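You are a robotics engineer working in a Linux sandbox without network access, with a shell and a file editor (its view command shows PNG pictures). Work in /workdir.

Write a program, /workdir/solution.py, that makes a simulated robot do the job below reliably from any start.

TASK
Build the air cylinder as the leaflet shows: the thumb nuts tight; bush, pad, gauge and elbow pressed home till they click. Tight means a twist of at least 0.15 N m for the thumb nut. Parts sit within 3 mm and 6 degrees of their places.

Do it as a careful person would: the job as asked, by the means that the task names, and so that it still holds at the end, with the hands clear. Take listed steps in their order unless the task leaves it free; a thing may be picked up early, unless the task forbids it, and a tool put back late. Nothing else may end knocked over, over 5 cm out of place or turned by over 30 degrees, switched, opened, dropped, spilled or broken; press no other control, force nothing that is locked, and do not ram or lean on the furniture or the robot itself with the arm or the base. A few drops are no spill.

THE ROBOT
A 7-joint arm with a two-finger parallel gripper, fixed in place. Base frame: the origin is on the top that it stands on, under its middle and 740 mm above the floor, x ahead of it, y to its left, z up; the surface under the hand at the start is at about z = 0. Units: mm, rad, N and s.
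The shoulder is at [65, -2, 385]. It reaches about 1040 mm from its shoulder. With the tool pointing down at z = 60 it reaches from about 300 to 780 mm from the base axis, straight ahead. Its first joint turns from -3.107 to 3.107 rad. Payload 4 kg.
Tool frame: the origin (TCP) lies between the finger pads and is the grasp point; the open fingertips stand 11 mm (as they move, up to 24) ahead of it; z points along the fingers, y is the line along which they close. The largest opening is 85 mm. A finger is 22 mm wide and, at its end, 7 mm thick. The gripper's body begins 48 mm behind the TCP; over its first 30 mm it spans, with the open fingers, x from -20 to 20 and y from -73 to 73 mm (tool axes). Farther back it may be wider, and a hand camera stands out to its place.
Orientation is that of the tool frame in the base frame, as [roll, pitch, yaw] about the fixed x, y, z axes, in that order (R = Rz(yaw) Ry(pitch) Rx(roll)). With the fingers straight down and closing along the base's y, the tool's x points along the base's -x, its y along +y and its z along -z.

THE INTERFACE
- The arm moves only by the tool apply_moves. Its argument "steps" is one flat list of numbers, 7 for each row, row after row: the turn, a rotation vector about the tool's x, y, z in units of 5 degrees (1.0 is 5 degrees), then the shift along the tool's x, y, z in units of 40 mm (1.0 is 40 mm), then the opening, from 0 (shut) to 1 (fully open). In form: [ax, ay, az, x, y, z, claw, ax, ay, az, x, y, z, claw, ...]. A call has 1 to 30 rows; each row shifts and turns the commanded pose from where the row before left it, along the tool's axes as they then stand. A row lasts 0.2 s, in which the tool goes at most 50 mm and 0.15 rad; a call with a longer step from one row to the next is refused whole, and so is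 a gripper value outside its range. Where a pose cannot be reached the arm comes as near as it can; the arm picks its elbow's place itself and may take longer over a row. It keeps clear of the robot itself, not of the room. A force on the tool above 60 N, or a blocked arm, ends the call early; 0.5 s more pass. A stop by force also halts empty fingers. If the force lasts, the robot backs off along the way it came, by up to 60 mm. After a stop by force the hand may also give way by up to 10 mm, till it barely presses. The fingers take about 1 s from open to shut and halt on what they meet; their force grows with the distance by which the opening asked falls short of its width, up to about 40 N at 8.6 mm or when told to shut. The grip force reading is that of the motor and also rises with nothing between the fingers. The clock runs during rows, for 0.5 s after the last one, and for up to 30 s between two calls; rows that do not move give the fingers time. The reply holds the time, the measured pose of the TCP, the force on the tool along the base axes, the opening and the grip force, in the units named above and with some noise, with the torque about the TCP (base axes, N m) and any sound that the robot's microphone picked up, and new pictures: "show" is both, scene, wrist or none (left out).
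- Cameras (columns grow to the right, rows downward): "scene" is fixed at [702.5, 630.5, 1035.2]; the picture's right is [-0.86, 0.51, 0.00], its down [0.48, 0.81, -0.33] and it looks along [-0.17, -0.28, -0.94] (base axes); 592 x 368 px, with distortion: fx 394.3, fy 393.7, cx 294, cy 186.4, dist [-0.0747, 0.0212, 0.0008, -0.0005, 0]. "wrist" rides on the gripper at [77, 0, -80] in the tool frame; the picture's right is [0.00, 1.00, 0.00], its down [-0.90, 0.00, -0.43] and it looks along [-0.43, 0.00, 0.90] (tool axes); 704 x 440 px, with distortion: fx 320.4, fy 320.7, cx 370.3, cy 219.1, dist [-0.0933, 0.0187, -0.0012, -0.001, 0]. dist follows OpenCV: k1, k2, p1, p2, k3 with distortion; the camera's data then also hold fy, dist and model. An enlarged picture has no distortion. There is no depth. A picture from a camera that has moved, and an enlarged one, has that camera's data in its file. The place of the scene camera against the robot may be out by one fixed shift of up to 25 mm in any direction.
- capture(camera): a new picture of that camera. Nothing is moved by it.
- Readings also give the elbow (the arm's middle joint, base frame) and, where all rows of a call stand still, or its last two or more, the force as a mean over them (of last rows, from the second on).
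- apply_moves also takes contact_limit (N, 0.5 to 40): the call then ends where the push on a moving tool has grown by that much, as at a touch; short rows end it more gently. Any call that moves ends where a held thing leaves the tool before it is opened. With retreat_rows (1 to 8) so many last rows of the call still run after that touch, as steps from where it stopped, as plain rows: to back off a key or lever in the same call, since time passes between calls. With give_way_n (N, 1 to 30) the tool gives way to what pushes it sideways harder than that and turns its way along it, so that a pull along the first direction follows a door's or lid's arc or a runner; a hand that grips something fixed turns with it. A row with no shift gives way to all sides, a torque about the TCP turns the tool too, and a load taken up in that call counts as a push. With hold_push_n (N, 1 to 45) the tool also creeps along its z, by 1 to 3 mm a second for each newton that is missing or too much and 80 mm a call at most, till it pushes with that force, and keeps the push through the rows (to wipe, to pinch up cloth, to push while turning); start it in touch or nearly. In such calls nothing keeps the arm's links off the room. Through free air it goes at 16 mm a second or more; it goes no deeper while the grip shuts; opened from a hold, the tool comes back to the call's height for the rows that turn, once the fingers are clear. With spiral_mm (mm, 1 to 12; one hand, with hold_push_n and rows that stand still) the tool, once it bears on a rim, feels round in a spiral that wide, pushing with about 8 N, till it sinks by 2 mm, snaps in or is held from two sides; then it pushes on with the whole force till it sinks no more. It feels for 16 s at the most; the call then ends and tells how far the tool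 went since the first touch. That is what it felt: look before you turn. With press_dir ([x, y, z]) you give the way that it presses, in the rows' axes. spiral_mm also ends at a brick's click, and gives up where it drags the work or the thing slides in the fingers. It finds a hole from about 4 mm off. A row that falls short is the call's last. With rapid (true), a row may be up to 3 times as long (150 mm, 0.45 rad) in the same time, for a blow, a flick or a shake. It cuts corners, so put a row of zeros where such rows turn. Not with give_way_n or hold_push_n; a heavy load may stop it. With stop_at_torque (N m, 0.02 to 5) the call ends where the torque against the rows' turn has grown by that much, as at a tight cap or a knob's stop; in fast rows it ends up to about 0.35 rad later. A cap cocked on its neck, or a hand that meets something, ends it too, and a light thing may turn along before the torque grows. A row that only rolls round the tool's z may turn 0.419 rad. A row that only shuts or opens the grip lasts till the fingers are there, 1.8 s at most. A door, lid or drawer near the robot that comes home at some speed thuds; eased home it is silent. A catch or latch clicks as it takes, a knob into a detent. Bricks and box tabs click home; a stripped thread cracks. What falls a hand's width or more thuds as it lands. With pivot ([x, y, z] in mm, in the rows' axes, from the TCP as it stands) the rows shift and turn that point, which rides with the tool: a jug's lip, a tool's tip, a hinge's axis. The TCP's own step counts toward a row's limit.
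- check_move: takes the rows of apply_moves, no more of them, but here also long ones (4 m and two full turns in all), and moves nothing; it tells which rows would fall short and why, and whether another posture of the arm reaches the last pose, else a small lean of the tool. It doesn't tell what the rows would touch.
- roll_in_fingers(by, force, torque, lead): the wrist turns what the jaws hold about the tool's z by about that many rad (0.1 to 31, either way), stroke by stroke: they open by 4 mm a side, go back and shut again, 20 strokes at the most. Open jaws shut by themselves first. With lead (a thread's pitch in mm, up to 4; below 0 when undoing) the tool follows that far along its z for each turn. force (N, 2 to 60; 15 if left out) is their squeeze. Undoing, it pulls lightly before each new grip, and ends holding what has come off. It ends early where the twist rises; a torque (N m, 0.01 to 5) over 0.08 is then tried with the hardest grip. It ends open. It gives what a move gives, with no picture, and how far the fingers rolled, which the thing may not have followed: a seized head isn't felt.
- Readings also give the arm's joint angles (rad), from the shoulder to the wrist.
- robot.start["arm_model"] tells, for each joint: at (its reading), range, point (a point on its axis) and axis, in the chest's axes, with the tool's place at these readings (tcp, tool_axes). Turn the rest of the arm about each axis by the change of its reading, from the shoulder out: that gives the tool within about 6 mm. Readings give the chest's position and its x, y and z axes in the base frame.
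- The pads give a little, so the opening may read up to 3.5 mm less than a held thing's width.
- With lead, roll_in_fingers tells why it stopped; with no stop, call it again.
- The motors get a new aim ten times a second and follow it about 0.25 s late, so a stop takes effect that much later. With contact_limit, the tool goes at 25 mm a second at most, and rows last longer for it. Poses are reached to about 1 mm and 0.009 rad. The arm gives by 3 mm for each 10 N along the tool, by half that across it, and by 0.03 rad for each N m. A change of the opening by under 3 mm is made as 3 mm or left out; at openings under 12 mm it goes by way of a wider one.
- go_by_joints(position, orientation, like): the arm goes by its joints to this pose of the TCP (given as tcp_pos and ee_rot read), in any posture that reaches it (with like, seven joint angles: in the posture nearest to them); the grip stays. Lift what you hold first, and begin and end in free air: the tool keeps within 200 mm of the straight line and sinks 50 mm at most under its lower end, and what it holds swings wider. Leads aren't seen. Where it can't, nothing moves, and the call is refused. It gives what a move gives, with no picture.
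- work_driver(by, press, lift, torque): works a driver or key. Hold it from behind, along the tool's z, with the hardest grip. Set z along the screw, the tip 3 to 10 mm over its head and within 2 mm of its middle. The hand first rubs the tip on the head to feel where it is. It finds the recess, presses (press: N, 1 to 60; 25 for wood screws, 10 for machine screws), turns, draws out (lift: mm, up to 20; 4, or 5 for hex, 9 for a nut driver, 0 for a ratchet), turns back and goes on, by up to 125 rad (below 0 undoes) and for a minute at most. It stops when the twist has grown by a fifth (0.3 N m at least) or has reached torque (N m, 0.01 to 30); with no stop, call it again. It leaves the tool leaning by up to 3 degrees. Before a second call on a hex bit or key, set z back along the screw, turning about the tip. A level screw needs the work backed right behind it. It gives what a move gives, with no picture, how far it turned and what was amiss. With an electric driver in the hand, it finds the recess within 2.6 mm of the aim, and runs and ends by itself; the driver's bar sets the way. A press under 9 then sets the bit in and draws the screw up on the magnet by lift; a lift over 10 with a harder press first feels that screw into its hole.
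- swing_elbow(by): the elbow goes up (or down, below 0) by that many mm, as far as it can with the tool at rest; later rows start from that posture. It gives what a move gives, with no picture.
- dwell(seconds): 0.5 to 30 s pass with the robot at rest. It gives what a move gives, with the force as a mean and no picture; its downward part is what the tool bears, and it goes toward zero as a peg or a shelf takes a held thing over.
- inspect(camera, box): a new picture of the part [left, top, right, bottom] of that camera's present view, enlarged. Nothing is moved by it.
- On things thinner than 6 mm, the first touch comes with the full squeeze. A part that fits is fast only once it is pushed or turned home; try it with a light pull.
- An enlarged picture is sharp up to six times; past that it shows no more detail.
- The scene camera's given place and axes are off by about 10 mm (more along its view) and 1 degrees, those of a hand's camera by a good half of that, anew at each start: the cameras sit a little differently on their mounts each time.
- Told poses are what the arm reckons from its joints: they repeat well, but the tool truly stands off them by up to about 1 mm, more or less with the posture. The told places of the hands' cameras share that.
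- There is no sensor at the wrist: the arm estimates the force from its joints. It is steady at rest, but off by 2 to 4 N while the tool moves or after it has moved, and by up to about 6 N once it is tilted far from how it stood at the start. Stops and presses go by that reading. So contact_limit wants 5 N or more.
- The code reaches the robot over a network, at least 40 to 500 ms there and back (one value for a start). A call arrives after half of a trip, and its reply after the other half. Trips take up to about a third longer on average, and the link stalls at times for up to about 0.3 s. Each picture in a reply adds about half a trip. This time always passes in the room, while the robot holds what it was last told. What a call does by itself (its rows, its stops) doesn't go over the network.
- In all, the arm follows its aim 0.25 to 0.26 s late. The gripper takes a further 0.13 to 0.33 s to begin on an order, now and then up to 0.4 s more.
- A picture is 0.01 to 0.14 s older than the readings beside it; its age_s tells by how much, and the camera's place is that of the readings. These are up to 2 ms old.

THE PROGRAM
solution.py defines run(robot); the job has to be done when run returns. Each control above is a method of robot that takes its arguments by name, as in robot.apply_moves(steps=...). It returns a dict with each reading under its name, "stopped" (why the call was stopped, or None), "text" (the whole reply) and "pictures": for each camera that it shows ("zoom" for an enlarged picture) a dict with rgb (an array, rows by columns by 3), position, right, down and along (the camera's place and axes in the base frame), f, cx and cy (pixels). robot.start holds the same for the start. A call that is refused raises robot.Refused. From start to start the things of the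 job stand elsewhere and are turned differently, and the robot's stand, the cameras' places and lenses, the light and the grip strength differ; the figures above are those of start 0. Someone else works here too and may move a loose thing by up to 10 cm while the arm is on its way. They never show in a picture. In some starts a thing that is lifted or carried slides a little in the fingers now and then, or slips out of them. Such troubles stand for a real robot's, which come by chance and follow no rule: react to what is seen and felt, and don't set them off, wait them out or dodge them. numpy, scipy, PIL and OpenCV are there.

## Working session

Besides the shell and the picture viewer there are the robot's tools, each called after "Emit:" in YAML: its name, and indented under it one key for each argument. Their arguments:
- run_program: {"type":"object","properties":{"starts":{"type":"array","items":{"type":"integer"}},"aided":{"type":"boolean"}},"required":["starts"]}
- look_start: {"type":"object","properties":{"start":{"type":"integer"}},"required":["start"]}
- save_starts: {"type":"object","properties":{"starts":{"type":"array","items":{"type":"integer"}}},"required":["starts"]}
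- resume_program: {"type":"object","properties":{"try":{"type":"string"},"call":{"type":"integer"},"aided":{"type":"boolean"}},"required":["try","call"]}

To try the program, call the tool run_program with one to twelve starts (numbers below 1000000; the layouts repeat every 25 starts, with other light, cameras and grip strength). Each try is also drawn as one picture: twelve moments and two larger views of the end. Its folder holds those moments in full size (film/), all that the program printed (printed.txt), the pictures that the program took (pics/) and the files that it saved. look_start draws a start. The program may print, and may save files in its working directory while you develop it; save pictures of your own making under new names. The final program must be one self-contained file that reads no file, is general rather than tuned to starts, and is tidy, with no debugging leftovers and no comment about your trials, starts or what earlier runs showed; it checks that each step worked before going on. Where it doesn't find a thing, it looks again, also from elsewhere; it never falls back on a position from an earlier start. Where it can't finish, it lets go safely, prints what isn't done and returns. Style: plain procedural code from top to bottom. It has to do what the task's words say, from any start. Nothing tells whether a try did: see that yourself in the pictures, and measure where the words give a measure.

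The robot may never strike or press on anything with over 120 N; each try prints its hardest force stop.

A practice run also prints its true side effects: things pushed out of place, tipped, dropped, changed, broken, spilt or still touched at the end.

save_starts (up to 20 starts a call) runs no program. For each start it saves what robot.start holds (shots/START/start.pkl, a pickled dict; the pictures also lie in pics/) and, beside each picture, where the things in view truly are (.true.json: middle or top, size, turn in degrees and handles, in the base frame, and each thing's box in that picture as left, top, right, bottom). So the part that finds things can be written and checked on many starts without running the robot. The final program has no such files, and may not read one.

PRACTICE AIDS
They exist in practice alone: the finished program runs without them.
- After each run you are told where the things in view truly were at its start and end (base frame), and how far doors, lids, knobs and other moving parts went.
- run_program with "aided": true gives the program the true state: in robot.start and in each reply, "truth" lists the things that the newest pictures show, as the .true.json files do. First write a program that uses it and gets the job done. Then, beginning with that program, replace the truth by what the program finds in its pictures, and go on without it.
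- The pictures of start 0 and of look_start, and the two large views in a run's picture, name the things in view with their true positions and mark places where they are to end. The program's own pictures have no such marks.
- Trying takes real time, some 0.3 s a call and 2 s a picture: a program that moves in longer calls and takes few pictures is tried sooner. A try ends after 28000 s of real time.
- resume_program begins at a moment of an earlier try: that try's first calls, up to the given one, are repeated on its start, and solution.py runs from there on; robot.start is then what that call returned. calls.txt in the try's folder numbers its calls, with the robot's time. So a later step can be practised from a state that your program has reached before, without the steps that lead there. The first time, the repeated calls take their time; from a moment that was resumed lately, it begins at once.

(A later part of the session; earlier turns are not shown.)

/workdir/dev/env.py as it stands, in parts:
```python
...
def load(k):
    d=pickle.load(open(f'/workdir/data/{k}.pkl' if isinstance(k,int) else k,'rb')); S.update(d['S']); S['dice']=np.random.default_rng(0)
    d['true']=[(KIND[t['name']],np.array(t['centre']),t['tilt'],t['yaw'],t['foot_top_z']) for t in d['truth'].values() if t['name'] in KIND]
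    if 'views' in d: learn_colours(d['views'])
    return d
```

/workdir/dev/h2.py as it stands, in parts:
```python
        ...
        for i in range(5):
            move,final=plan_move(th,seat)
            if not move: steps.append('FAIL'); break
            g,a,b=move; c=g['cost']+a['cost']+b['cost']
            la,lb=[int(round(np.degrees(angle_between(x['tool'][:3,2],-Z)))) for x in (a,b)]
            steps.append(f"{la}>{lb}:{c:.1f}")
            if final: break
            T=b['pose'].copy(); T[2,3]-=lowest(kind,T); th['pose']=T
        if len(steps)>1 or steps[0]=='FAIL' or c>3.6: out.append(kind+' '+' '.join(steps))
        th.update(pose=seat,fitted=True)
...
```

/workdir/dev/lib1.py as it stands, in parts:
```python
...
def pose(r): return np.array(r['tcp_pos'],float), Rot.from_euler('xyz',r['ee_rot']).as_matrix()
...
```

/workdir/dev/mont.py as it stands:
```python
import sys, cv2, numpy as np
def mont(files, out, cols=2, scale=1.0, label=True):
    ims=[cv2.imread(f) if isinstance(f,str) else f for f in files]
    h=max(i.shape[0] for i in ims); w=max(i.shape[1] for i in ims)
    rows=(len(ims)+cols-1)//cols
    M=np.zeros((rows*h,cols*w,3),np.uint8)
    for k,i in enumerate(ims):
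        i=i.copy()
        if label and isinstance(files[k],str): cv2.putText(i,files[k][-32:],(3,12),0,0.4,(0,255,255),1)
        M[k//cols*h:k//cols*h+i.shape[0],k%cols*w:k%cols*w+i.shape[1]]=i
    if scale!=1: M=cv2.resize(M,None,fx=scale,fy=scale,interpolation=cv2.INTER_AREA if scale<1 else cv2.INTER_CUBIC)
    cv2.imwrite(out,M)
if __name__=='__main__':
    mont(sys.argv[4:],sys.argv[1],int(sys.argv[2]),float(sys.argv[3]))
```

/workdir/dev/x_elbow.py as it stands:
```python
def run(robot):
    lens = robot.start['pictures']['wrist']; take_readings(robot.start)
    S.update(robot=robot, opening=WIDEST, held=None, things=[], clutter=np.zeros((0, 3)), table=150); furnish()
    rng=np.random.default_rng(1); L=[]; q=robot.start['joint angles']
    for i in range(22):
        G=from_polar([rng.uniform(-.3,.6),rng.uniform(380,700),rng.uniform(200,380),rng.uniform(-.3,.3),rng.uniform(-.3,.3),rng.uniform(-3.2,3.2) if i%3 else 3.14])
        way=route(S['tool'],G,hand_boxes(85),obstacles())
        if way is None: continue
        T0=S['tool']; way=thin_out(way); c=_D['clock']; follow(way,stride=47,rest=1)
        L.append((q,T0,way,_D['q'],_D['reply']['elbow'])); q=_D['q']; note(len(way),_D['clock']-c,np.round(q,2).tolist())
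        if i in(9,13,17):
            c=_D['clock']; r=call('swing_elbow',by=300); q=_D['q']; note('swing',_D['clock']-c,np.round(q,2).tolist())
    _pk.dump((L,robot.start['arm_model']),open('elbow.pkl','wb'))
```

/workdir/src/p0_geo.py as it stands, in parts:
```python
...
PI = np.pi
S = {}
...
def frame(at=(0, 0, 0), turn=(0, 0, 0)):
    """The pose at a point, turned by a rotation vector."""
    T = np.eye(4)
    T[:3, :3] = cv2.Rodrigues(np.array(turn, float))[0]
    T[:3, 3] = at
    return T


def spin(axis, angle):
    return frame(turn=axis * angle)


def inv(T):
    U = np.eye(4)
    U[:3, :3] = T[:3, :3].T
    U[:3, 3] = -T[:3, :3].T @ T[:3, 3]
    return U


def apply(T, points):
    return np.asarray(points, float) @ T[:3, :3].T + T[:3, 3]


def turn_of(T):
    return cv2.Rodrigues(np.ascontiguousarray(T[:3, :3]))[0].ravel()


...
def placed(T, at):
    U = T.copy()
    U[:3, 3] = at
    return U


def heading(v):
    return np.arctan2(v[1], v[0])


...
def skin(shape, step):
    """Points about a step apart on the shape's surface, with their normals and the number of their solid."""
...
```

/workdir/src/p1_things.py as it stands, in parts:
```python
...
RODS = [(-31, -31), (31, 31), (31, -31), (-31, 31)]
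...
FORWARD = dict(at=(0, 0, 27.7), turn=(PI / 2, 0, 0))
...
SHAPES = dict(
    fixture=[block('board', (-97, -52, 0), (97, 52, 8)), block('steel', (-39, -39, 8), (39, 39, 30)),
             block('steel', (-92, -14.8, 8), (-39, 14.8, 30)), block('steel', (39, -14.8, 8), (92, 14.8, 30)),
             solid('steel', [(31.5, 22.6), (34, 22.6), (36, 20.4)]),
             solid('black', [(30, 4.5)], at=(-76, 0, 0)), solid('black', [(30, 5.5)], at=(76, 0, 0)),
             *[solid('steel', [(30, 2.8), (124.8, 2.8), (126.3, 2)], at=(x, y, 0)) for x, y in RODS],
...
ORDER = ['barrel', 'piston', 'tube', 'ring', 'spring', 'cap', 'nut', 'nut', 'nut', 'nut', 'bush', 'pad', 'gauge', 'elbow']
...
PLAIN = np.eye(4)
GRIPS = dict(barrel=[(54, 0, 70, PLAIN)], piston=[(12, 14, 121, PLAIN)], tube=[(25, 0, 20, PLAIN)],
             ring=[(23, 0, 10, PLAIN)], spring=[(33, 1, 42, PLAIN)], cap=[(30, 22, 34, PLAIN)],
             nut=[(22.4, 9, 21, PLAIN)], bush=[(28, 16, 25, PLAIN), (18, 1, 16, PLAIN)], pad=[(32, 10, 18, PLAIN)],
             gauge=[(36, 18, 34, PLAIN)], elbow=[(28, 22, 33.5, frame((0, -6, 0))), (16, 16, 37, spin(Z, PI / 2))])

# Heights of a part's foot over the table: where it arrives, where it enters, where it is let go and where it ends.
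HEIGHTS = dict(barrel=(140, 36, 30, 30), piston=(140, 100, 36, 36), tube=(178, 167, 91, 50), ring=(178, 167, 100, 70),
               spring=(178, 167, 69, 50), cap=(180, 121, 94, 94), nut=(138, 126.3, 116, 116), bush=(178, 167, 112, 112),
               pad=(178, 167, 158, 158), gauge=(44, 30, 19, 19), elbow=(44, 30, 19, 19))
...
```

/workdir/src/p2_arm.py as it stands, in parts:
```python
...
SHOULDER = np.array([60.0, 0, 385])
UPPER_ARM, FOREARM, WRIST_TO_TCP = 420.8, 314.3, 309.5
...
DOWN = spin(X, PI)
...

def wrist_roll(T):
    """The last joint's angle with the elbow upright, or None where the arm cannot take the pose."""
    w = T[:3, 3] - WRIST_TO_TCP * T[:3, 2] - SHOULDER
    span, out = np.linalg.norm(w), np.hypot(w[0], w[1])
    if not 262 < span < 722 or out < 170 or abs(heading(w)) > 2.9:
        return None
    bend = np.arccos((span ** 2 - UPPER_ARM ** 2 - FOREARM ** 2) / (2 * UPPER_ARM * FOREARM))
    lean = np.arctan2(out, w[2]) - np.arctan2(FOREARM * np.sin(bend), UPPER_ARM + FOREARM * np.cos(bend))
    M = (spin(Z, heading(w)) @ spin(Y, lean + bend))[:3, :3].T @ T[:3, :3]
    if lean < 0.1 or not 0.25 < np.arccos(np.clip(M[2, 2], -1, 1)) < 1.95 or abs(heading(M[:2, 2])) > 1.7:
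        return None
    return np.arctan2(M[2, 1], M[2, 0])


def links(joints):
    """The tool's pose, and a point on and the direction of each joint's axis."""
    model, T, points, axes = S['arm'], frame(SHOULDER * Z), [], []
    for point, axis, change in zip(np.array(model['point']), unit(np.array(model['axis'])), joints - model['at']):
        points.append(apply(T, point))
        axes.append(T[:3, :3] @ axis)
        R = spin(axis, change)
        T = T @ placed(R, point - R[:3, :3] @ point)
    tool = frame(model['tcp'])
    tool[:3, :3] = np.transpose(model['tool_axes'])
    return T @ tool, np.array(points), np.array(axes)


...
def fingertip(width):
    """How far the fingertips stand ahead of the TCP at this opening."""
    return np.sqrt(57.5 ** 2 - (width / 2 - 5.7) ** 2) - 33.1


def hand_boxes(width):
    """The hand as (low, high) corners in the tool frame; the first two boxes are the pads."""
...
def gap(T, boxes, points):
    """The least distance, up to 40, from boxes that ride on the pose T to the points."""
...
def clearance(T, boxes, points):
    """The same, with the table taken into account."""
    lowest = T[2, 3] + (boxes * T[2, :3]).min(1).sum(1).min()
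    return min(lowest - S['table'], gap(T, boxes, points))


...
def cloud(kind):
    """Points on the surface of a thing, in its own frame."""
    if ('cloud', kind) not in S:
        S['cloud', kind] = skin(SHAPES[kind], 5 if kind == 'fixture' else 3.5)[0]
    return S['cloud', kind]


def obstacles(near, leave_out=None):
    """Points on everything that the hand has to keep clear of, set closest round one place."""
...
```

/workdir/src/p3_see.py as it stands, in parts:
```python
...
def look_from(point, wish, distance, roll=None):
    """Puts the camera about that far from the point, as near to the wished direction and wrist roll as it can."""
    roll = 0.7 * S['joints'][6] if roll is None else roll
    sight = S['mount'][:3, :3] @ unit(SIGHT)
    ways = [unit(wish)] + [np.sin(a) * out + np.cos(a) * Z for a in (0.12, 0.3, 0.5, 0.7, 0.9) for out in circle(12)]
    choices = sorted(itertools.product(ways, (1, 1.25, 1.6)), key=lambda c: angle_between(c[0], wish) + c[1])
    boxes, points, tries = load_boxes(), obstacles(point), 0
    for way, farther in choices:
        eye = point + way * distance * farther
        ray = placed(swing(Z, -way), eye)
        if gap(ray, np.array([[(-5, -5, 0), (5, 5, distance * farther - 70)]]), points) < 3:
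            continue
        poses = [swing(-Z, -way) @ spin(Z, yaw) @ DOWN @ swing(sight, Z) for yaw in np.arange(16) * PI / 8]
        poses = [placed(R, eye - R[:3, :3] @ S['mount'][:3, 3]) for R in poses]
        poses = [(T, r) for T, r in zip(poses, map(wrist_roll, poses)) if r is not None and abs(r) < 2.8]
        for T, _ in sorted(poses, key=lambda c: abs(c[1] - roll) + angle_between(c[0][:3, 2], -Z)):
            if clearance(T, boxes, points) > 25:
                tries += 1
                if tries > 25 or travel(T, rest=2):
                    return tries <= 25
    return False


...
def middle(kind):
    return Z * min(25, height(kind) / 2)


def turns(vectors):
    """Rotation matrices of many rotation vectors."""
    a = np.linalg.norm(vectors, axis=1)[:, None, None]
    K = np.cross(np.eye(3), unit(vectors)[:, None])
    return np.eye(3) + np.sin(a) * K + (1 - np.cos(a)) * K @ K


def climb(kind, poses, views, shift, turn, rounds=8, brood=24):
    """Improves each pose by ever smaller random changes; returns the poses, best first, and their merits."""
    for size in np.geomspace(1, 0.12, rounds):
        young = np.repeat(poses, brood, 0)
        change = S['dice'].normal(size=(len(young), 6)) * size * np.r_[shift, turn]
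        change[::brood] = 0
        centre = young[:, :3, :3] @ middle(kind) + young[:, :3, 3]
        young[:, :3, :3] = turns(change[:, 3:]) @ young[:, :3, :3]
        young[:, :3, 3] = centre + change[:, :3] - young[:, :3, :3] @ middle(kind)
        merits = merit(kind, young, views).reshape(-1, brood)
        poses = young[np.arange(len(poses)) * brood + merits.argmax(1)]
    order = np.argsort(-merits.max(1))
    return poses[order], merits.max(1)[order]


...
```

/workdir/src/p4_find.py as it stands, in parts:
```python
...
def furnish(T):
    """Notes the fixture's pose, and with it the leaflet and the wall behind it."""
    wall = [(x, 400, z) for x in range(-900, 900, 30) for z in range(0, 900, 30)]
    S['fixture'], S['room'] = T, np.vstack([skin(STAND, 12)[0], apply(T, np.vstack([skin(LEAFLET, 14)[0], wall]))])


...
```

```bash
cd /workdir && python3 - <<'E'
import pickle
s=pickle.load(open('/workdir/shots/0/start.pkl','rb')); print(s['arm_model']['range'])
p='/workdir/src/p2_arm.py'; s=open(p).read()
a=s.index("def wrist_roll("); b=s.index("def links(")
s=s[:a]+'''def wrist_rolls(poses):
    """For each tool pose the last joint's angle with the elbow upright; infinite where the arm cannot take the pose."""
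    poses = np.asarray(poses).reshape(-1, 4, 4)
    w = (poses[:, :3, 3] - WRIST_TO_TCP * poses[:, :3, 2] - SHOULDER).T
    span, out = np.linalg.norm(w, axis=0), np.hypot(w[0], w[1])
    bend = np.arccos(((span ** 2 - UPPER_ARM ** 2 - FOREARM ** 2) / (2 * UPPER_ARM * FOREARM)).clip(-1, 1))
    lean = np.arctan2(out, w[2]) - np.arctan2(FOREARM * np.sin(bend), UPPER_ARM + FOREARM * np.cos(bend))
    M = turns(np.outer(-lean - bend, Y)) @ turns(np.outer(-heading(w), Z)) @ poses[:, :3, :3]
    fine = ((262 < span) & (span < 722) & (out > 170) & (abs(heading(w)) < 2.9) & (lean > 0.1)
            & (M[:, 2, 2] < np.cos(0.25)) & (M[:, 2, 2] > np.cos(1.95)) & (abs(heading(M[:, :2, 2].T)) < 1.7))
    return np.where(fine, np.arctan2(M[:, 2, 1], M[:, 2, 0]), np.inf)


'''+s[b:]
open(p,'w').write(s)
p='/workdir/src/p3_see.py'; s=open(p).read()
s=s.replace("zip(poses, map(wrist_roll, poses)) if r is not None and abs(r) < 2.8]","zip(poses, wrist_rolls(poses)) if abs(r) < 2.8]")
a=s.index("def turns("); b=s.index("def climb(")
t=s[a:b]; s=s[:a]+s[b:]
open(p,'w').write(s)
p='/workdir/src/p0_geo.py'; s=open(p).read()
s=s.replace("def inv(T):",t+"def inv(T):")
open(p,'w').write(s)
p='/workdir/src/p1_things.py'; s=open(p).read()
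s=s.replace("""             gauge=[(36, 18, 34, PLAIN)], elbow=[(28, 22, 33.5, frame((0, -6, 0))), (16, 16, 37, spin(Z, PI / 2))])""",
"""             gauge=[(36, 18, 34, PLAIN)],
             elbow=[(28, 22, 33.5, frame((0, -6, 0))),
                    *[(16, 17, 37, spin(Z, PI / 2 + a)) for a in (0, -0.5, 0.5)],
                    *[(13, 9, 20, frame(**FORWARD) @ spin(Z, a)) for a in (0, -0.4, 0.4)],
                    *[(10, 1, 11, spin(Z, a)) for a in (0, -0.4, 0.4)]])""")
open(p,'w').write(s)
E
cat > src/p5_plan.py <<'E'
# ---------------------------------------------------------------- planning how to hold a part

def grips(kind):
    """Ways to hold a part: the tool's poses in the part's frame, the widths held, and costs."""
    if ('grips', kind) not in S:
        found, surface = [], cKDTree(skin(SHAPES[kind], 1.2)[0])
        for (width, low, high, base), slant in itertools.product(GRIPS[kind], np.radians(np.arange(-180, 180, 15))):
            tip, axis = fingertip(width), np.outer(np.arange(low + 0.25, high, 0.5), Z)
            boxes = hand_boxes(width + 2)[:11]
            for x, z in itertools.product(np.arange(-9, 10, 3), np.arange(high + 5, low - 6, -1 - (high - low) // 13)):
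                T = frame((x, 0, z), Y * slant) @ DOWN @ frame(-tip * Z)
                p = apply(inv(T), axis)
                on = (abs(p[:, 0]) < 10.5) & (p[:, 2] < tip - 0.5) & (p[:, 2] > tip - 30)
                if on.sum() >= 9 and gap(base @ T, boxes, cloud(kind)) > 0.6:
                    cost = 15 / min(on.sum(), 40) + abs(p[on, 0].mean()) / 15 + axis[on, 2].mean() / 150
                    found.append((base @ T, width, cost + (width < 15 and kind == 'elbow')))
        S['grips', kind] = [np.array(column) for column in zip(*found)]
    return S['grips', kind]


def twins(kind, T, count=24):
    """The poses in which a part looks as it does at T, starting from one whose y is level."""
    if kind == 'elbow':
        return [T]
    level = np.cross(Z, T[:3, 2]) if abs(T[2, 2]) < 0.995 else S['fixture'][:3, 1]
    T = T @ spin(Z, heading(level @ T[:3, :3]) - PI / 2)
    return [T @ spin(Z, a) for a in np.arange(count) * 2 * PI / count]


def lowest(kind, T):
    return apply(T, cloud(kind))[:, 2].min()


def site(thing, poses, floor, rises, backs=(), margins=(4,), costs=0.0):
    """A place where a part is to be taken or left.

    The part may have any of the poses. The fingertips stay over the floor, and open by one of the margins. The hand
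    needs room higher up by each of the rises, and farther back along its fingers by each of the backs."""
    points = obstacles(poses[0][:3, 3], thing)
    return dict(kind=thing['kind'], poses=np.array(poses), floor=floor, rises=rises, backs=backs, margins=margins, costs=costs,
                points=points[np.linalg.norm(points - poses[0][:3, 3], axis=1) < 480], straight=False)


def site_of(thing):
    kind, T = thing['kind'], thing['pose']
    return site(thing, twins(kind, T), max(0, lowest(kind, T) - 0.5), (0, 25), (15, 35, 60), (7, 3))


def seat_site(thing, seat, yaws=(0,)):
    kind = thing['kind']
    arrives, _, let_go, ends = HEIGHTS[kind]
    poses = [T for yaw in yaws for T in twins(kind, frame((let_go - ends) * Z) @ seat @ spin(Z, yaw))]
    floor = dict(nut=126.5, tube=100.5, ring=100.5, spring=100.5).get(kind, 0)
    return dict(site(thing, poses, floor, np.linspace(0, arrives - let_go + 30, 7)), straight=kind in ('nut', 'piston'))


def bench(thing):
    """A bare place on the table with room to lean the hand either way across it, and that way's heading."""
    spots_, points = S['bare'][::7], obstacles(S['fixture'][:3, 3], thing)
    room = cKDTree(points[:, :2]).query(spots_[:, :2])[0].clip(0, 110)
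    appeal = room - abs(np.linalg.norm(spots_, axis=1) - 540) / 5 - np.linalg.norm(spots_ - S['fixture'][:3, 3], axis=1) / 20
    spots_ = spots_[np.argsort(-appeal - S['dice'].uniform(0, 15, len(appeal)))]
    for spot, skew in itertools.product(spots_[:400:4], (0, 0.4, -0.4)):
        yaw = heading(spot - SHOULDER) + PI / 2 + skew
        tools = [frame(spot + 40 * Z, Z * a) @ spin(Y, -1) @ DOWN for a in (yaw, yaw + PI)]
        if (abs(wrist_rolls(tools)) < 2.8).all() and min(gap(T, hand_boxes(50), points) for T in tools) > 25:
            return spot, yaw
    return spots_[0], heading(spots_[0]) + PI / 2


def bench_site(thing, tilt, spot, yaw):
    """The site for putting a part down at a tilt; one that is laid on its side may be let go just over the table."""
    kind, poses, costs = thing['kind'], [], []
    for turn, roll, drop in itertools.product((0, PI), (0, PI), (0, 2, 4) if tilt % 180 else (0,)):
        R = spin(Z, yaw + turn) @ spin(Y, np.radians(tilt)) @ spin(Z, roll)
        T = placed(R, spot - apply(R, middle(kind)) * (1, 1, 0) + (drop - lowest(kind, R)) * Z)
        poses += [T] if tilt % 180 or kind == 'elbow' else [T @ spin(Z, a + roll / 4) for a in (0, 0.4, 1.6, 2)]
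        costs += [0.25 * drop] * (len(poses) - len(costs))
    return site(thing, poses, 0, (0, 25, 60), costs=np.array(costs))


def rough_costs(place):
    """For every grip and every pose of the site: the tool's pose, and a cost from its lean, height and wrist roll."""
    holds, widths, _ = grips(place['kind'])
    tools = place['poses'] @ holds[:, None]
    up = tools[..., 2, :3]
    over = (tools[..., 2, 3] - place['floor'] + up[..., 2] * fingertip(widths)[:, None] - abs(up[..., 0]) * 11
            - abs(up[..., 1]) * (widths[:, None] / 2 + 7 + place['margins'][-1]))
    lean = np.arccos((-up[..., 2]).clip(-1, 1))
    fine = (lean < 1.15) & (over > 1.4)
    if place['straight']:
        fine &= (abs(holds[:, :2, 2:]).max((1, 2)) < 1e-6)[:, None]
    costs = np.full(fine.shape, np.inf)
    rolls = abs(wrist_rolls(tools[fine]))
    costs[fine] = (place['costs'] + lean ** 2 + 0.7 / over.clip(1))[fine] + np.where(rolls < 2.9, 0.05 * rolls ** 2, np.inf)
    return tools, costs


def crowding(place, tools, widths):
    """A quick cost for how near to other things the fingers and the camera come at many tool poses."""
    balls = [(x, y, z, 3) for x in (-8, 0, 8) for y in (-6.5, 6.5) for z in (-3, -12)]
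    balls += [(0, y, z, r) for y, z, r in ((16, -52, 12), (-16, -52, 12), (35, -100, 19), (-35, -100, 19))]
    balls = np.array(balls + [(80, 0, -117, 14), (-43, 0, -123, 12)], float)
    P = balls[:, :3] + widths[:, None, None] / 2 * np.outer(np.sign(balls[:, 1]), Y) + fingertip(widths)[:, None, None] * Z
    P = P @ tools[:, :3, :3].transpose(0, 2, 1) + tools[:, None, :3, 3]
    room = (cKDTree(place['points']).query(P, distance_upper_bound=32)[0] - balls[:, 3]).min(1)
    return np.where((room > 1) & ((P[:, 12:, 2] - balls[12:, 3]).min(1) > 1), 2.5 / room.clip(1, 10), np.inf)


def checked(place, tool, width):
    """The true cost of crowding for one tool pose, and the opening with which it is least."""
    way = [frame(rise * Z) @ tool for rise in place['rises']] + [tool @ frame(-back * Z) for back in place['backs']]
    options = []
    for margin in place['margins']:
        boxes, least = np.vstack([hand_boxes(width + 2 * margin), hand_boxes(width)[:2]]), 10
        for number, T in enumerate(way):
            room = min(gap(T, boxes, place['points']), clearance(T, boxes[2:-2], place['points'][:0]))
            least = min(least, room + number if room > 1.2 else 0)
            if not least:
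                break
        options.append((2.5 / least + 0.1 * (place['margins'][0] - margin) if least else np.inf, width + 2 * margin))
        if least > 6:
            break
    return min(options)


def best_move(start, end):
    """The cheapest grip that works at both sites, as the width held and the tool pose and opening at each; or None."""
    holds, widths, own = grips(start['kind'])
    sites, openings = (start, end), {}
    tools, rough = zip(*map(rough_costs, sites))
    costs = [c.copy() for c in rough]
    for side in (1, 0):
        k = np.isfinite(costs[side]) & np.isfinite(costs[1 - side].min(1))[:, None]
        costs[side][k] += crowding(sites[side], tools[side][k], widths[k.nonzero()[0]])
    for _ in range(600):
        totals = own + costs[0].min(1) + costs[1].min(1)
        if np.isinf(totals.min()):
            return None
        g = totals.argmin()
        keys = [(side, g, costs[side][g].argmin()) for side in (0, 1)]
        if all(key in openings for key in keys):
            take, leave = [dict(tool=tools[side][g, i], pose=sites[side]['poses'][i], opening=openings[side, g, i])
                           for side, g, i in keys]
            return dict(take=take, leave=leave, width=widths[g], cost=totals.min())
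        side, g, i = next(key for key in keys if key not in openings)
        extra, openings[side, g, i] = checked(sites[side], tools[side][g, i], widths[g])
        costs[side][g, i] = rough[side][g, i] + extra - 0.15
    return None


def plan_move(thing, seat):
    """The next move for a part: to its seat if one grip will do, else to where it is handier to take."""
    kind, start = thing['kind'], site_of(thing)
    move = seat is not None and best_move(start, seat_site(thing, seat))
    if move:
        return dict(move, to='seat')
    move = seat is not None and kind == 'elbow' and best_move(start, seat_site(thing, seat, np.arange(24) * PI / 12))
    if move and thing.get('left') != 'port':
        return dict(move, to='port')
    spot = bench(thing)
    for tilt in dict(elbow=[94, 180], cap=[0], piston=[0, 98]).get(kind, [0, 90, 180]):
        move = best_move(start, bench_site(thing, tilt, *spot))
        if move:
            return dict(move, to=tilt)
    return None


E
python3 - <<'E'
p='/workdir/src/p5_plan.py'; s=open(p).read()
s=s.replace("found, surface = [], cKDTree(skin(SHAPES[kind], 1.2)[0])","found = []")
s=s.replace("fine &= (abs(holds[:, :2, 2:]).max((1, 2)) < 1e-6)[:, None]","fine &= (abs(holds[:, :2, 2:]).max((1, 2)) < 1e-6)[:, None]")
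open(p,'w').write(s)
p='/workdir/dev/h2.py'; s=open(p).read()
s=s.replace("move,final=plan_move(th,seat)","move=plan_move(th,seat)").replace("g,a,b=move; c=g['cost']+a['cost']+b['cost']","a,b,c=move['take'],move['leave'],move['cost']; final=move['to']=='seat'; th['left']=move['to']")
s=s.replace("T[2,3]-=lowest(kind,T); th","T[2,3]-=lowest(kind,T)*(move['to']!='port'); th").replace("or c>3.6","or c>4.2")
s=s.replace("""steps.append(f"{la}>{lb}:{c:.1f}")""","""steps.append(f"{la}>{lb}{'P' if move['to']=='port' else ''}:{c:.1f}")""")
s=s.replace("if not move: steps.append('FAIL'); break","if not move: steps.append('FAIL'+str(apply(inv(S['fixture']),th['pose'][:3,3]).astype(int))+f\"r{np.linalg.norm(th['pose'][:2,3]):.0f}\"); break")
open(p,'w').write(s)
E
export OPENBLAS_NUM_THREADS=1; time (timeout 500 python3 dev/h2.py 0 1 2 3 4 5 6 7 8 9 10 11 >/tmp/a 2>&1 & timeout 500 python3 dev/h2.py 12 13 14 15 16 18 19 20 21 23 24 >/tmp/b 2>&1; wait); cat /tmp/a /tmp/b
```

```text
[[-3.05433, 3.05433], [-2.19911, 2.19911], [-3.05433, 3.05433], [0.03491, 2.53073], [-3.05433, 3.05433], [-2.04204, 2.04204], [-3.05433, 3.05433]]
0 45s piston 15>15:1.4 0>0:1.2 | nut 15>15:1.5 0>0:1.7 | bush 15>15:1.6 0>0:1.3 0>0:1.3 0>0:1.3 0>0:1.3 | elbow 21>26:2.4 34>60P:4.1 60>34:4.1 34>60P:4.1 60>34:4.1
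1 24s nut 30>60:4.7 30>60:3.1 0>0:1.7 | nut 15>15:1.4 0>0:1.7 | nut 15>15:1.5 0>0:1.7 | bush 15>15:1.8 0>0:1.3 0>0:1.3 0>0:1.3 0>0:1.3 | elbow 45>41:4.8 64>30:4.2
2 28s nut 15>15:2.7 0>0:1.7 | nut 15>15:1.5 0>0:1.7 | bush 15>15:1.9 0>0:1.3 0>0:1.3 0>0:1.3 0>0:1.3 | elbow 19>4:3.2 34>60P:4.0 60>34:4.1 34>60P:4.1 60>34:4.1
3 24s bush 45>45:3.0 45>45:3.0 0>0:1.3 0>0:1.3 0>0:1.3 | elbow 30>30:3.3 30>56:4.5 34>60P:4.0 60>34:4.1 34>60P:4.0
4 27s bush 15>15:1.6 0>0:1.3 0>0:1.3 0>0:1.3 0>0:1.3 | elbow 6>16:3.7 64>30:4.2
5 28s nut 30>30:2.1 0>0:1.8 | nut 2>0:1.4 30>60:3.2 0>0:1.9 | nut 30>30:2.3 0>0:1.9 | bush 15>15:1.6 0>0:1.3 0>0:1.3 0>0:1.3 0>0:1.3 | gauge 45>45:3.3 45>45:2.9 | elbow 15>15:3.2 30>56:4.6 34>60P:4.0 60>34:4.2 34>60P:4.0
6 32s piston 16>30:1.4 0>0:1.2 | nut 30>30:2.0 0>0:1.7 | nut 15>15:1.6 0>0:1.8 | nut 15>0:1.9 30>60:3.2 0>0:1.8 | bush 15>15:1.6 0>0:1.3 0>0:1.3 0>0:1.3 0>0:1.3 | elbow 15>15:1.7 30>56:4.4 34>60P:4.1 60>34:4.2 34>60P:4.1
7 25s piston 41>60:6.1 0>0:1.2 | nut 30>30:2.0 0>0:1.7 | nut 15>15:1.5 0>0:1.7 | bush 15>15:1.6 0>0:1.3 0>0:1.3 0>0:1.3 0>0:1.3 | elbow 22>23:4.7 64>30:4.8
8 27s nut 45>45:3.0 0>0:1.7 | nut 30>30:2.0 0>0:1.8 | nut 15>15:1.5 0>0:1.8 | bush 15>15:1.5 0>0:1.3 0>0:1.3 0>0:1.3 0>0:1.3 | elbow 11>11:2.5 34>60P:4.1 60>34:4.2 34>60P:4.1 60>34:4.2
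9 26s nut 30>30:2.0 0>0:1.7 | bush 15>15:1.5 0>0:1.3 0>0:1.3 0>0:1.3 0>0:1.3 | elbow 60>26:4.4 34>60P:4.1 60>34:4.1 34>60P:4.1 60>34:4.1
10 25s nut 60>30:4.5 30>60:3.2 0>0:1.8 | bush 0>0:1.4 0>0:1.3 0>0:1.3 0>0:1.3 0>0:1.3 | elbow 14>4:4.6 49>45:4.2
11 27s piston 15>15:1.3 0>0:1.2 | nut 15>15:1.4 0>0:1.7 | nut 15>15:1.5 0>0:1.8 | bush 0>0:1.3 0>0:1.3 0>0:1.3 0>0:1.3 0>0:1.3 | gauge 45>45:3.3 45>45:2.9 | elbow 34>60P:5.4 30>30:4.9
12 42s nut 15>15:1.6 0>0:1.6 | bush 30>60:3.2 45>45:3.1 0>0:1.3 0>0:1.3 0>0:1.3 | elbow 36>60P:6.2 60>34:4.3 64>30P:4.2 15>15:1.5
13 26s nut 30>30:2.1 0>0:1.7 | bush 0>0:1.3 0>0:1.3 0>0:1.3 0>0:1.3 0>0:1.3
14 29s piston 9>8:1.0 38>60:2.8 0>0:1.2 | nut 0>0:2.3 60>30:4.6 30>60:3.2 0>0:1.8 | bush 15>15:1.6 0>0:1.3 0>0:1.3 0>0:1.3 0>0:1.3 | elbow 8>4:1.8 64>30P:4.2 15>15:1.5
15 28s bush 8>15:1.5 0>0:1.3 0>0:1.3 0>0:1.3 0>0:1.3 | elbow 30>60P:7.3 60>34:4.4 34>60P:4.0 60>34:4.1 34>60P:4.0
16 6s piston 15>15:1.3 0>0:1.2 | nut 15>15:1.4 0>0:1.7 | nut 60>30:4.6 30>60:3.2 0>0:1.8 | bush 15>15:4.4 | elbow 65>30:6.6
18 28s piston 15>15:1.3 0>0:1.2 | bush 0>0:1.4 0>0:1.3 0>0:1.3 0>0:1.3 0>0:1.3
19 27s nut 30>30:2.0 0>0:1.7 | nut 30>30:2.2 0>0:1.8 | bush 15>15:1.6 0>0:1.3 0>0:1.3 0>0:1.3 0>0:1.3
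20 26s nut 30>30:2.5 0>0:1.8 | bush 0>0:1.3 0>0:1.3 0>0:1.3 0>0:1.3 0>0:1.3 | elbow 15>11:2.8 49>45P:4.2 45>49:4.2 64>30P:4.2 15>15:1.5
21 29s piston 16>8:1.2 38>60:2.8 0>0:1.2 | tube 30>30:4.1 0>0:2.3 | nut 15>15:1.8 0>0:1.7 | bush 15>15:1.5 0>0:1.3 0>0:1.3 0>0:1.3 0>0:1.3 | elbow 43>26:3.9 34>60P:4.1 60>34:4.1 34>60P:4.1 60>34:4.1
23 24s nut 15>15:1.4 0>0:1.7 | nut 15>15:1.6 0>0:1.7 | bush 15>15:1.6 0>0:1.3 0>0:1.3 0>0:1.3 0>0:1.3 | elbow 19>19:2.8 64>30:4.2
24 25s spring 43>45:4.8 | nut 15>15:1.7 0>0:1.8 | bush 15>15:1.6 0>0:1.3 0>0:1.3 0>0:1.3 0>0:1.3 | elbow 48>26:3.9 64>30:4.3
real	6m0.918s
user	11m4.584s
sys	0m0.731s
```

```bash
cd /workdir && python3 - <<'E'
p='/workdir/src/p5_plan.py'; s=open(p).read()
s=s.replace("""        costs[side][g, i] = rough[side][g, i] + extra - 0.15
""","""        costs[side][g, i] = rough[side][g, i] + extra - 0.01 * len(openings)
        for side, g, i in openings:
            costs[side][g, i] -= 0.01
""")
s=s.replace("        costs[side][g, i] = rough[side][g, i] + extra - 0.01 * len(openings)\n","        costs[side][g, i] = rough[side][g, i] + extra - 0.1\n")
s=s.replace("for _ in range(600):","for _ in range(900):")
s=s.replace("cost=totals.min())","cost=totals.min(), n=len(openings))")
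open(p,'w').write(s)
p='/workdir/dev/h2.py'; s=open(p).read()
s=s.replace(""":{c:.1f}")""",""":{c:.1f}/{move['n']}")""")
open(p,'w').write(s)
E
export OPENBLAS_NUM_THREADS=1; time (timeout 500 python3 dev/h2.py 0 1 2  >/tmp/a 2>&1 & timeout 500 python3 dev/h2.py 12 15 21 >/tmp/b 2>&1; wait); cat /tmp/a /tmp/b
```

```text
0 27s piston 15>15:1.5/6 0>0:1.3/2 | nut 15>15:1.5/2 0>0:1.8/2 | elbow 21>26:2.5/2 34>60P:4.0/7 60>34:4.1/6 34>60P:4.0/7 60>34:4.1/6
1 4s nut 60>30:4.8/12 30>60:3.2/2 0>0:1.7/2 | nut 15>15:1.4/2 0>0:1.8/2 | nut 15>15:1.6/2 0>0:1.8/2 | elbow 45>41:4.9/2 49>45:4.3/2
2 8s nut 15>15:2.7/73 0>0:1.7/2 | nut 15>15:1.6/2 0>0:1.7/2 | elbow 19>4:3.4/2 34>60P:4.0/6 60>34:4.1/4 34>60P:4.0/6 60>34:4.1/4
12 34s nut 15>15:1.6/30 0>0:1.7/2 | bush 30>60:3.3/6 45>45:3.1/2 0>0:1.9/128 | elbow 36>60P:6.2/10 60>34:4.3/17 64>30P:4.2/10 15>15:1.6/5
15 8s elbow 30>60P:7.2/14 60>34:4.3/14 34>60P:4.0/5 60>34:4.1/2 34>60P:4.0/5
21 9s piston 16>8:1.3/3 38>60:2.9/9 0>0:1.3/2 | tube 30>30:4.1/19 0>0:2.1/14 | nut 15>15:1.8/22 0>0:1.8/2 | elbow 43>26:4.0/2 34>60P:4.1/3 60>34:4.2/4 34>60P:4.1/3 60>34:4.2/4
real	0m57.161s
user	1m40.502s
sys	0m0.471s
```

```bash
cd /workdir && cat > dev/h3.py <<'E'
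exec(open('/workdir/dev/env.py').read())
d=load(0); furnish(S['fixture']); S['table']=0; S['held']=None; S['clutter']=np.zeros((0,3)); F=S['fixture']; rods=list(RODS)
S['things']=[dict(kind='fixture',pose=F,fitted=True)]
for kind in ORDER:
    xy=rods.pop(0) if kind=='nut' else dict(gauge=(-76,0),elbow=(76,0)).get(kind,(0,0))
    S['things'].append(dict(kind=kind,pose=F@frame((*xy,HEIGHTS[kind][3])),fitted=True))
th=S['things'][-1]; seat=th['pose']
holds,widths,own=grips('elbow'); print(len(holds))
for name,st in [('seat',seat_site(th,seat))]+[(y,site_of(dict(th,pose=seat@spin(Z,np.radians(y))))) for y in ()]:
    tools,c=rough_costs(st); k=np.isfinite(c); cr=crowding(st,tools[k],widths[k.nonzero()[0]]); print(name,k.sum(),np.isfinite(cr).sum())
    gs=k.nonzero()[0]
    for j in np.argsort(c[k]+cr+own[gs])[:12]:
        T=inv(F)@tools[k][j]; print(widths[gs[j]],T[:3,0],T[:3,2],round(c[k][j],2),round(cr[j],2),checked(st,tools[k][j],widths[gs[j]]))
for y in range(0,360,30):
    th['pose']=seat@spin(Z,np.radians(y)); m=best_move(site_of(th),seat_site(th,seat)); print(y,m and (m['width'],round(m['cost'],2),m['n']),end=' | ')
E
python3 dev/h3.py
```

```text
4652
seat 1026 238
28 [1. 0. 0.] [ 0. -0. -1.] 0.34 0.32 (np.float32(0.625), np.int64(36))
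28 [1. 0. 0.] [ 0. -0. -1.] 0.34 0.33 (np.float32(0.625), np.int64(36))
28 [1. 0. 0.] [ 0. -0. -1.] 0.34 0.35 (np.float32(0.625), np.int64(36))
28 [1. 0. 0.] [ 0. -0. -1.] 0.34 0.37 (np.float32(0.625), np.int64(36))
28 [1. 0. 0.] [ 0. -0. -1.] 0.34 0.37 (np.float32(0.625), np.int64(36))
28 [1. 0. 0.] [ 0. -0. -1.] 0.34 0.43 (np.float32(0.625), np.int64(36))
28 [1. 0. 0.] [ 0. -0. -1.] 0.34 0.39 (np.float32(0.625), np.int64(36))
28 [1. 0. 0.] [ 0. -0. -1.] 0.34 0.26 (np.float32(0.35714287), np.int64(36))
28 [1. 0. 0.] [ 0. -0. -1.] 0.34 0.26 (np.float32(0.35714287), np.int64(36))
28 [1. 0. 0.] [ 0. -0. -1.] 0.34 0.29 (np.float32(0.35714287), np.int64(36))
28 [1. 0. 0.] [ 0. -0. -1.] 0.34 0.32 (np.float32(0.35714287), np.int64(36))
28 [1. 0. 0.] [ 0. -0. -1.] 0.33 0.27 (np.float32(0.35714287), np.int64(36))
0 (np.int64(28), np.float64(2.21), 5) | 30 (np.int64(16), np.float64(4.3), 59) | 60 None | 90 None | 120 None | 150 None | 180 None | 210 None | 240 None | 270 None | 300 None | 330 None | 
```

```bash
cd /workdir && python3 - <<'E'
p='/workdir/src/p2_arm.py'; s=open(p).read()
s=s.replace('''def wrist_rolls(poses):
    """For each tool pose the last joint's angle with the elbow upright; infinite where the arm cannot take the pose."""''','''def postures(poses):
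    """For each tool pose, with the elbow upright: how awkward it is (infinite if out of reach), and the wrist's roll."""''')
a=s.index("    fine = ((262 < span)"); b=s.index("def links(")
s=s[:a]+'''    swivel, pitch, roll = abs(heading(M[:, :2, 2].T)), np.arccos(M[:, 2, 2].clip(-1, 1)), np.arctan2(M[:, 2, 1], M[:, 2, 0])
    fine = ((262 < span) & (span < 722) & (out > 170) & (abs(heading(w)) < 2.9) & (lean > 0.1)
            & (0.25 < pitch) & (pitch < 1.95) & (swivel < 2.7) & (abs(roll) < 2.9))
    return np.where(fine, 1.5 * (swivel - 1.6).clip(0), np.inf), roll


'''+s[b:]
open(p,'w').write(s)
p='/workdir/src/p3_see.py'; s=open(p).read()
s=s.replace("for T, r in zip(poses, wrist_rolls(poses)) if abs(r) < 2.8]","for T, strain, r in zip(poses, *postures(poses)) if strain < 0.1 and abs(r) < 2.8]")
open(p,'w').write(s)
p='/workdir/src/p5_plan.py'; s=open(p).read()
s=s.replace("(abs(wrist_rolls(tools)) < 2.8).all()","postures(tools)[0].max() < 0.5")
s=s.replace("""    rolls = abs(wrist_rolls(tools[fine]))
""","""    strains, rolls = postures(tools[fine])
""").replace("np.where(rolls < 2.9, 0.05 * rolls ** 2, np.inf)","strains + 0.05 * rolls ** 2")
s=s.replace("""    return dict(site(thing, poses, floor, np.linspace(0, arrives - let_go + 30, 7)), straight=kind in ('nut', 'piston'))
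""","""    place = site(thing, poses, floor, np.linspace(0, arrives - let_go + 30, 7), costs=3 * np.abs(yaws))
    return dict(place, straight=kind in ('nut', 'piston'))
""")
a=s.index("    move = seat is not None and kind == 'elbow'"); b=s.index("    spot = bench(thing)")
s=s[:a]+'''    if seat is not None and kind == 'elbow':
        off = np.linalg.norm(turn_of(inv(seat) @ thing['pose'])) if thing['pose'][2, 2] > 0.9 else 4
        yaws = [yaw for yaw in np.arange(-12, 12) * PI / 12 if abs(yaw) < off - 0.15]
        move = yaws and best_move(start, seat_site(thing, seat, yaws))
        if move:
            return dict(move, to='port')
'''+s[b:]
open(p,'w').write(s)
p='/workdir/dev/h2.py'; s=open(p).read()
s=s.replace("{'P' if move['to']=='port' else ''}","{'P%d'%round(np.degrees(turn_of(inv(seat)@b['pose'])[2])) if move['to']=='port' else ''}")
s=s.replace("if len(steps)>1 or steps[0]=='FAIL' or c>4.2:","if len(steps)>2 or 'FAIL' in steps[-1] or c>4.2 or kind=='elbow':").replace("""/{move['n']}")""",'")')
open(p,'w').write(s)
E
export OPENBLAS_NUM_THREADS=1; time (timeout 500 python3 dev/h2.py 0 1 2 3 4 5 6 7 8 9 10 11 >/tmp/a 2>&1 & timeout 500 python3 dev/h2.py 12 13 14 15 16 18 19 20 21 23 24 >/tmp/b 2>&1; wait); cat /tmp/a /tmp/b
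```

```text
0 24s elbow 21>26:2.5 49>45:5.1
1 4s nut 60>30:4.8 30>60:3.2 0>0:1.7 | elbow 45>41:4.9 49>45:4.3
2 5s elbow 19>4:3.3 34>60:5.4
3 15s bush 45>45:3.1 45>45:3.1 0>0:1.9 | elbow 30>30:3.4 30>56:4.6 34>60P105:9.4 60>34:4.2 34>60P105:9.4
4 4s elbow 6>16:3.8 64>30:4.3
5 9s nut FAIL[-55  28   9]r557 | nut 2>0:1.5 30>60:3.3 0>0:1.9 | elbow 15>15:3.2 30>56:4.6 34>60P105:9.4 60>34:4.3 34>60P105:9.4
6 6s nut 15>0:2.0 30>60:3.2 0>0:1.8 | elbow 15>15:1.7 60>26:4.5 34>60:6.2
7 5s elbow 22>23:4.7 64>30:4.8
8 5s elbow 11>11:2.5 64>30P-30:5.8 15>15:1.6
9 4s elbow 60>26:4.5 64>30P-30:5.9 15>15:1.6
10 4s nut 60>30:4.6 30>60:3.2 0>0:1.8 | elbow 14>4:4.6 49>45:4.3
11 5s elbow 34>60P-45:8.5 30>30:2.0
12 32s bush 30>60:3.3 45>45:3.1 0>0:1.9 | elbow 36>60P-60:9.6 15>15P-30:3.3 15>15:1.6
13 4s elbow FAIL[-70 -17  19]r475
14 7s piston 9>8:1.0 38>60:2.9 0>0:1.3 | nut 0>0:2.3 60>30:4.7 30>60:3.2 0>0:1.9 | elbow 8>4:1.8 64>30P-30:5.9 15>15:1.6
15 6s elbow 30>60P-30:9.1 30>30:3.5
16 4s nut 60>30:4.7 30>60:3.2 0>0:1.8 | elbow 65>30:6.7
18 4s elbow FAIL[277 174  11]r938
19 4s elbow FAIL[-81 -28  22]r527
20 4s elbow 15>11:2.8 49>45P-45:6.7 15>15:4.0
21 6s piston 16>8:1.3 38>60:2.9 0>0:1.3 | nut FAIL[271 262   0]r958 | elbow 43>26:4.0 64>30P-30:5.9 15>15:1.6
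23 4s elbow 19>19:2.8 64>30:4.3
24 4s spring 43>45:4.9 | elbow 48>26:4.0 64>30:4.3
real	1m52.055s
user	3m29.160s
sys	0m0.542s
```

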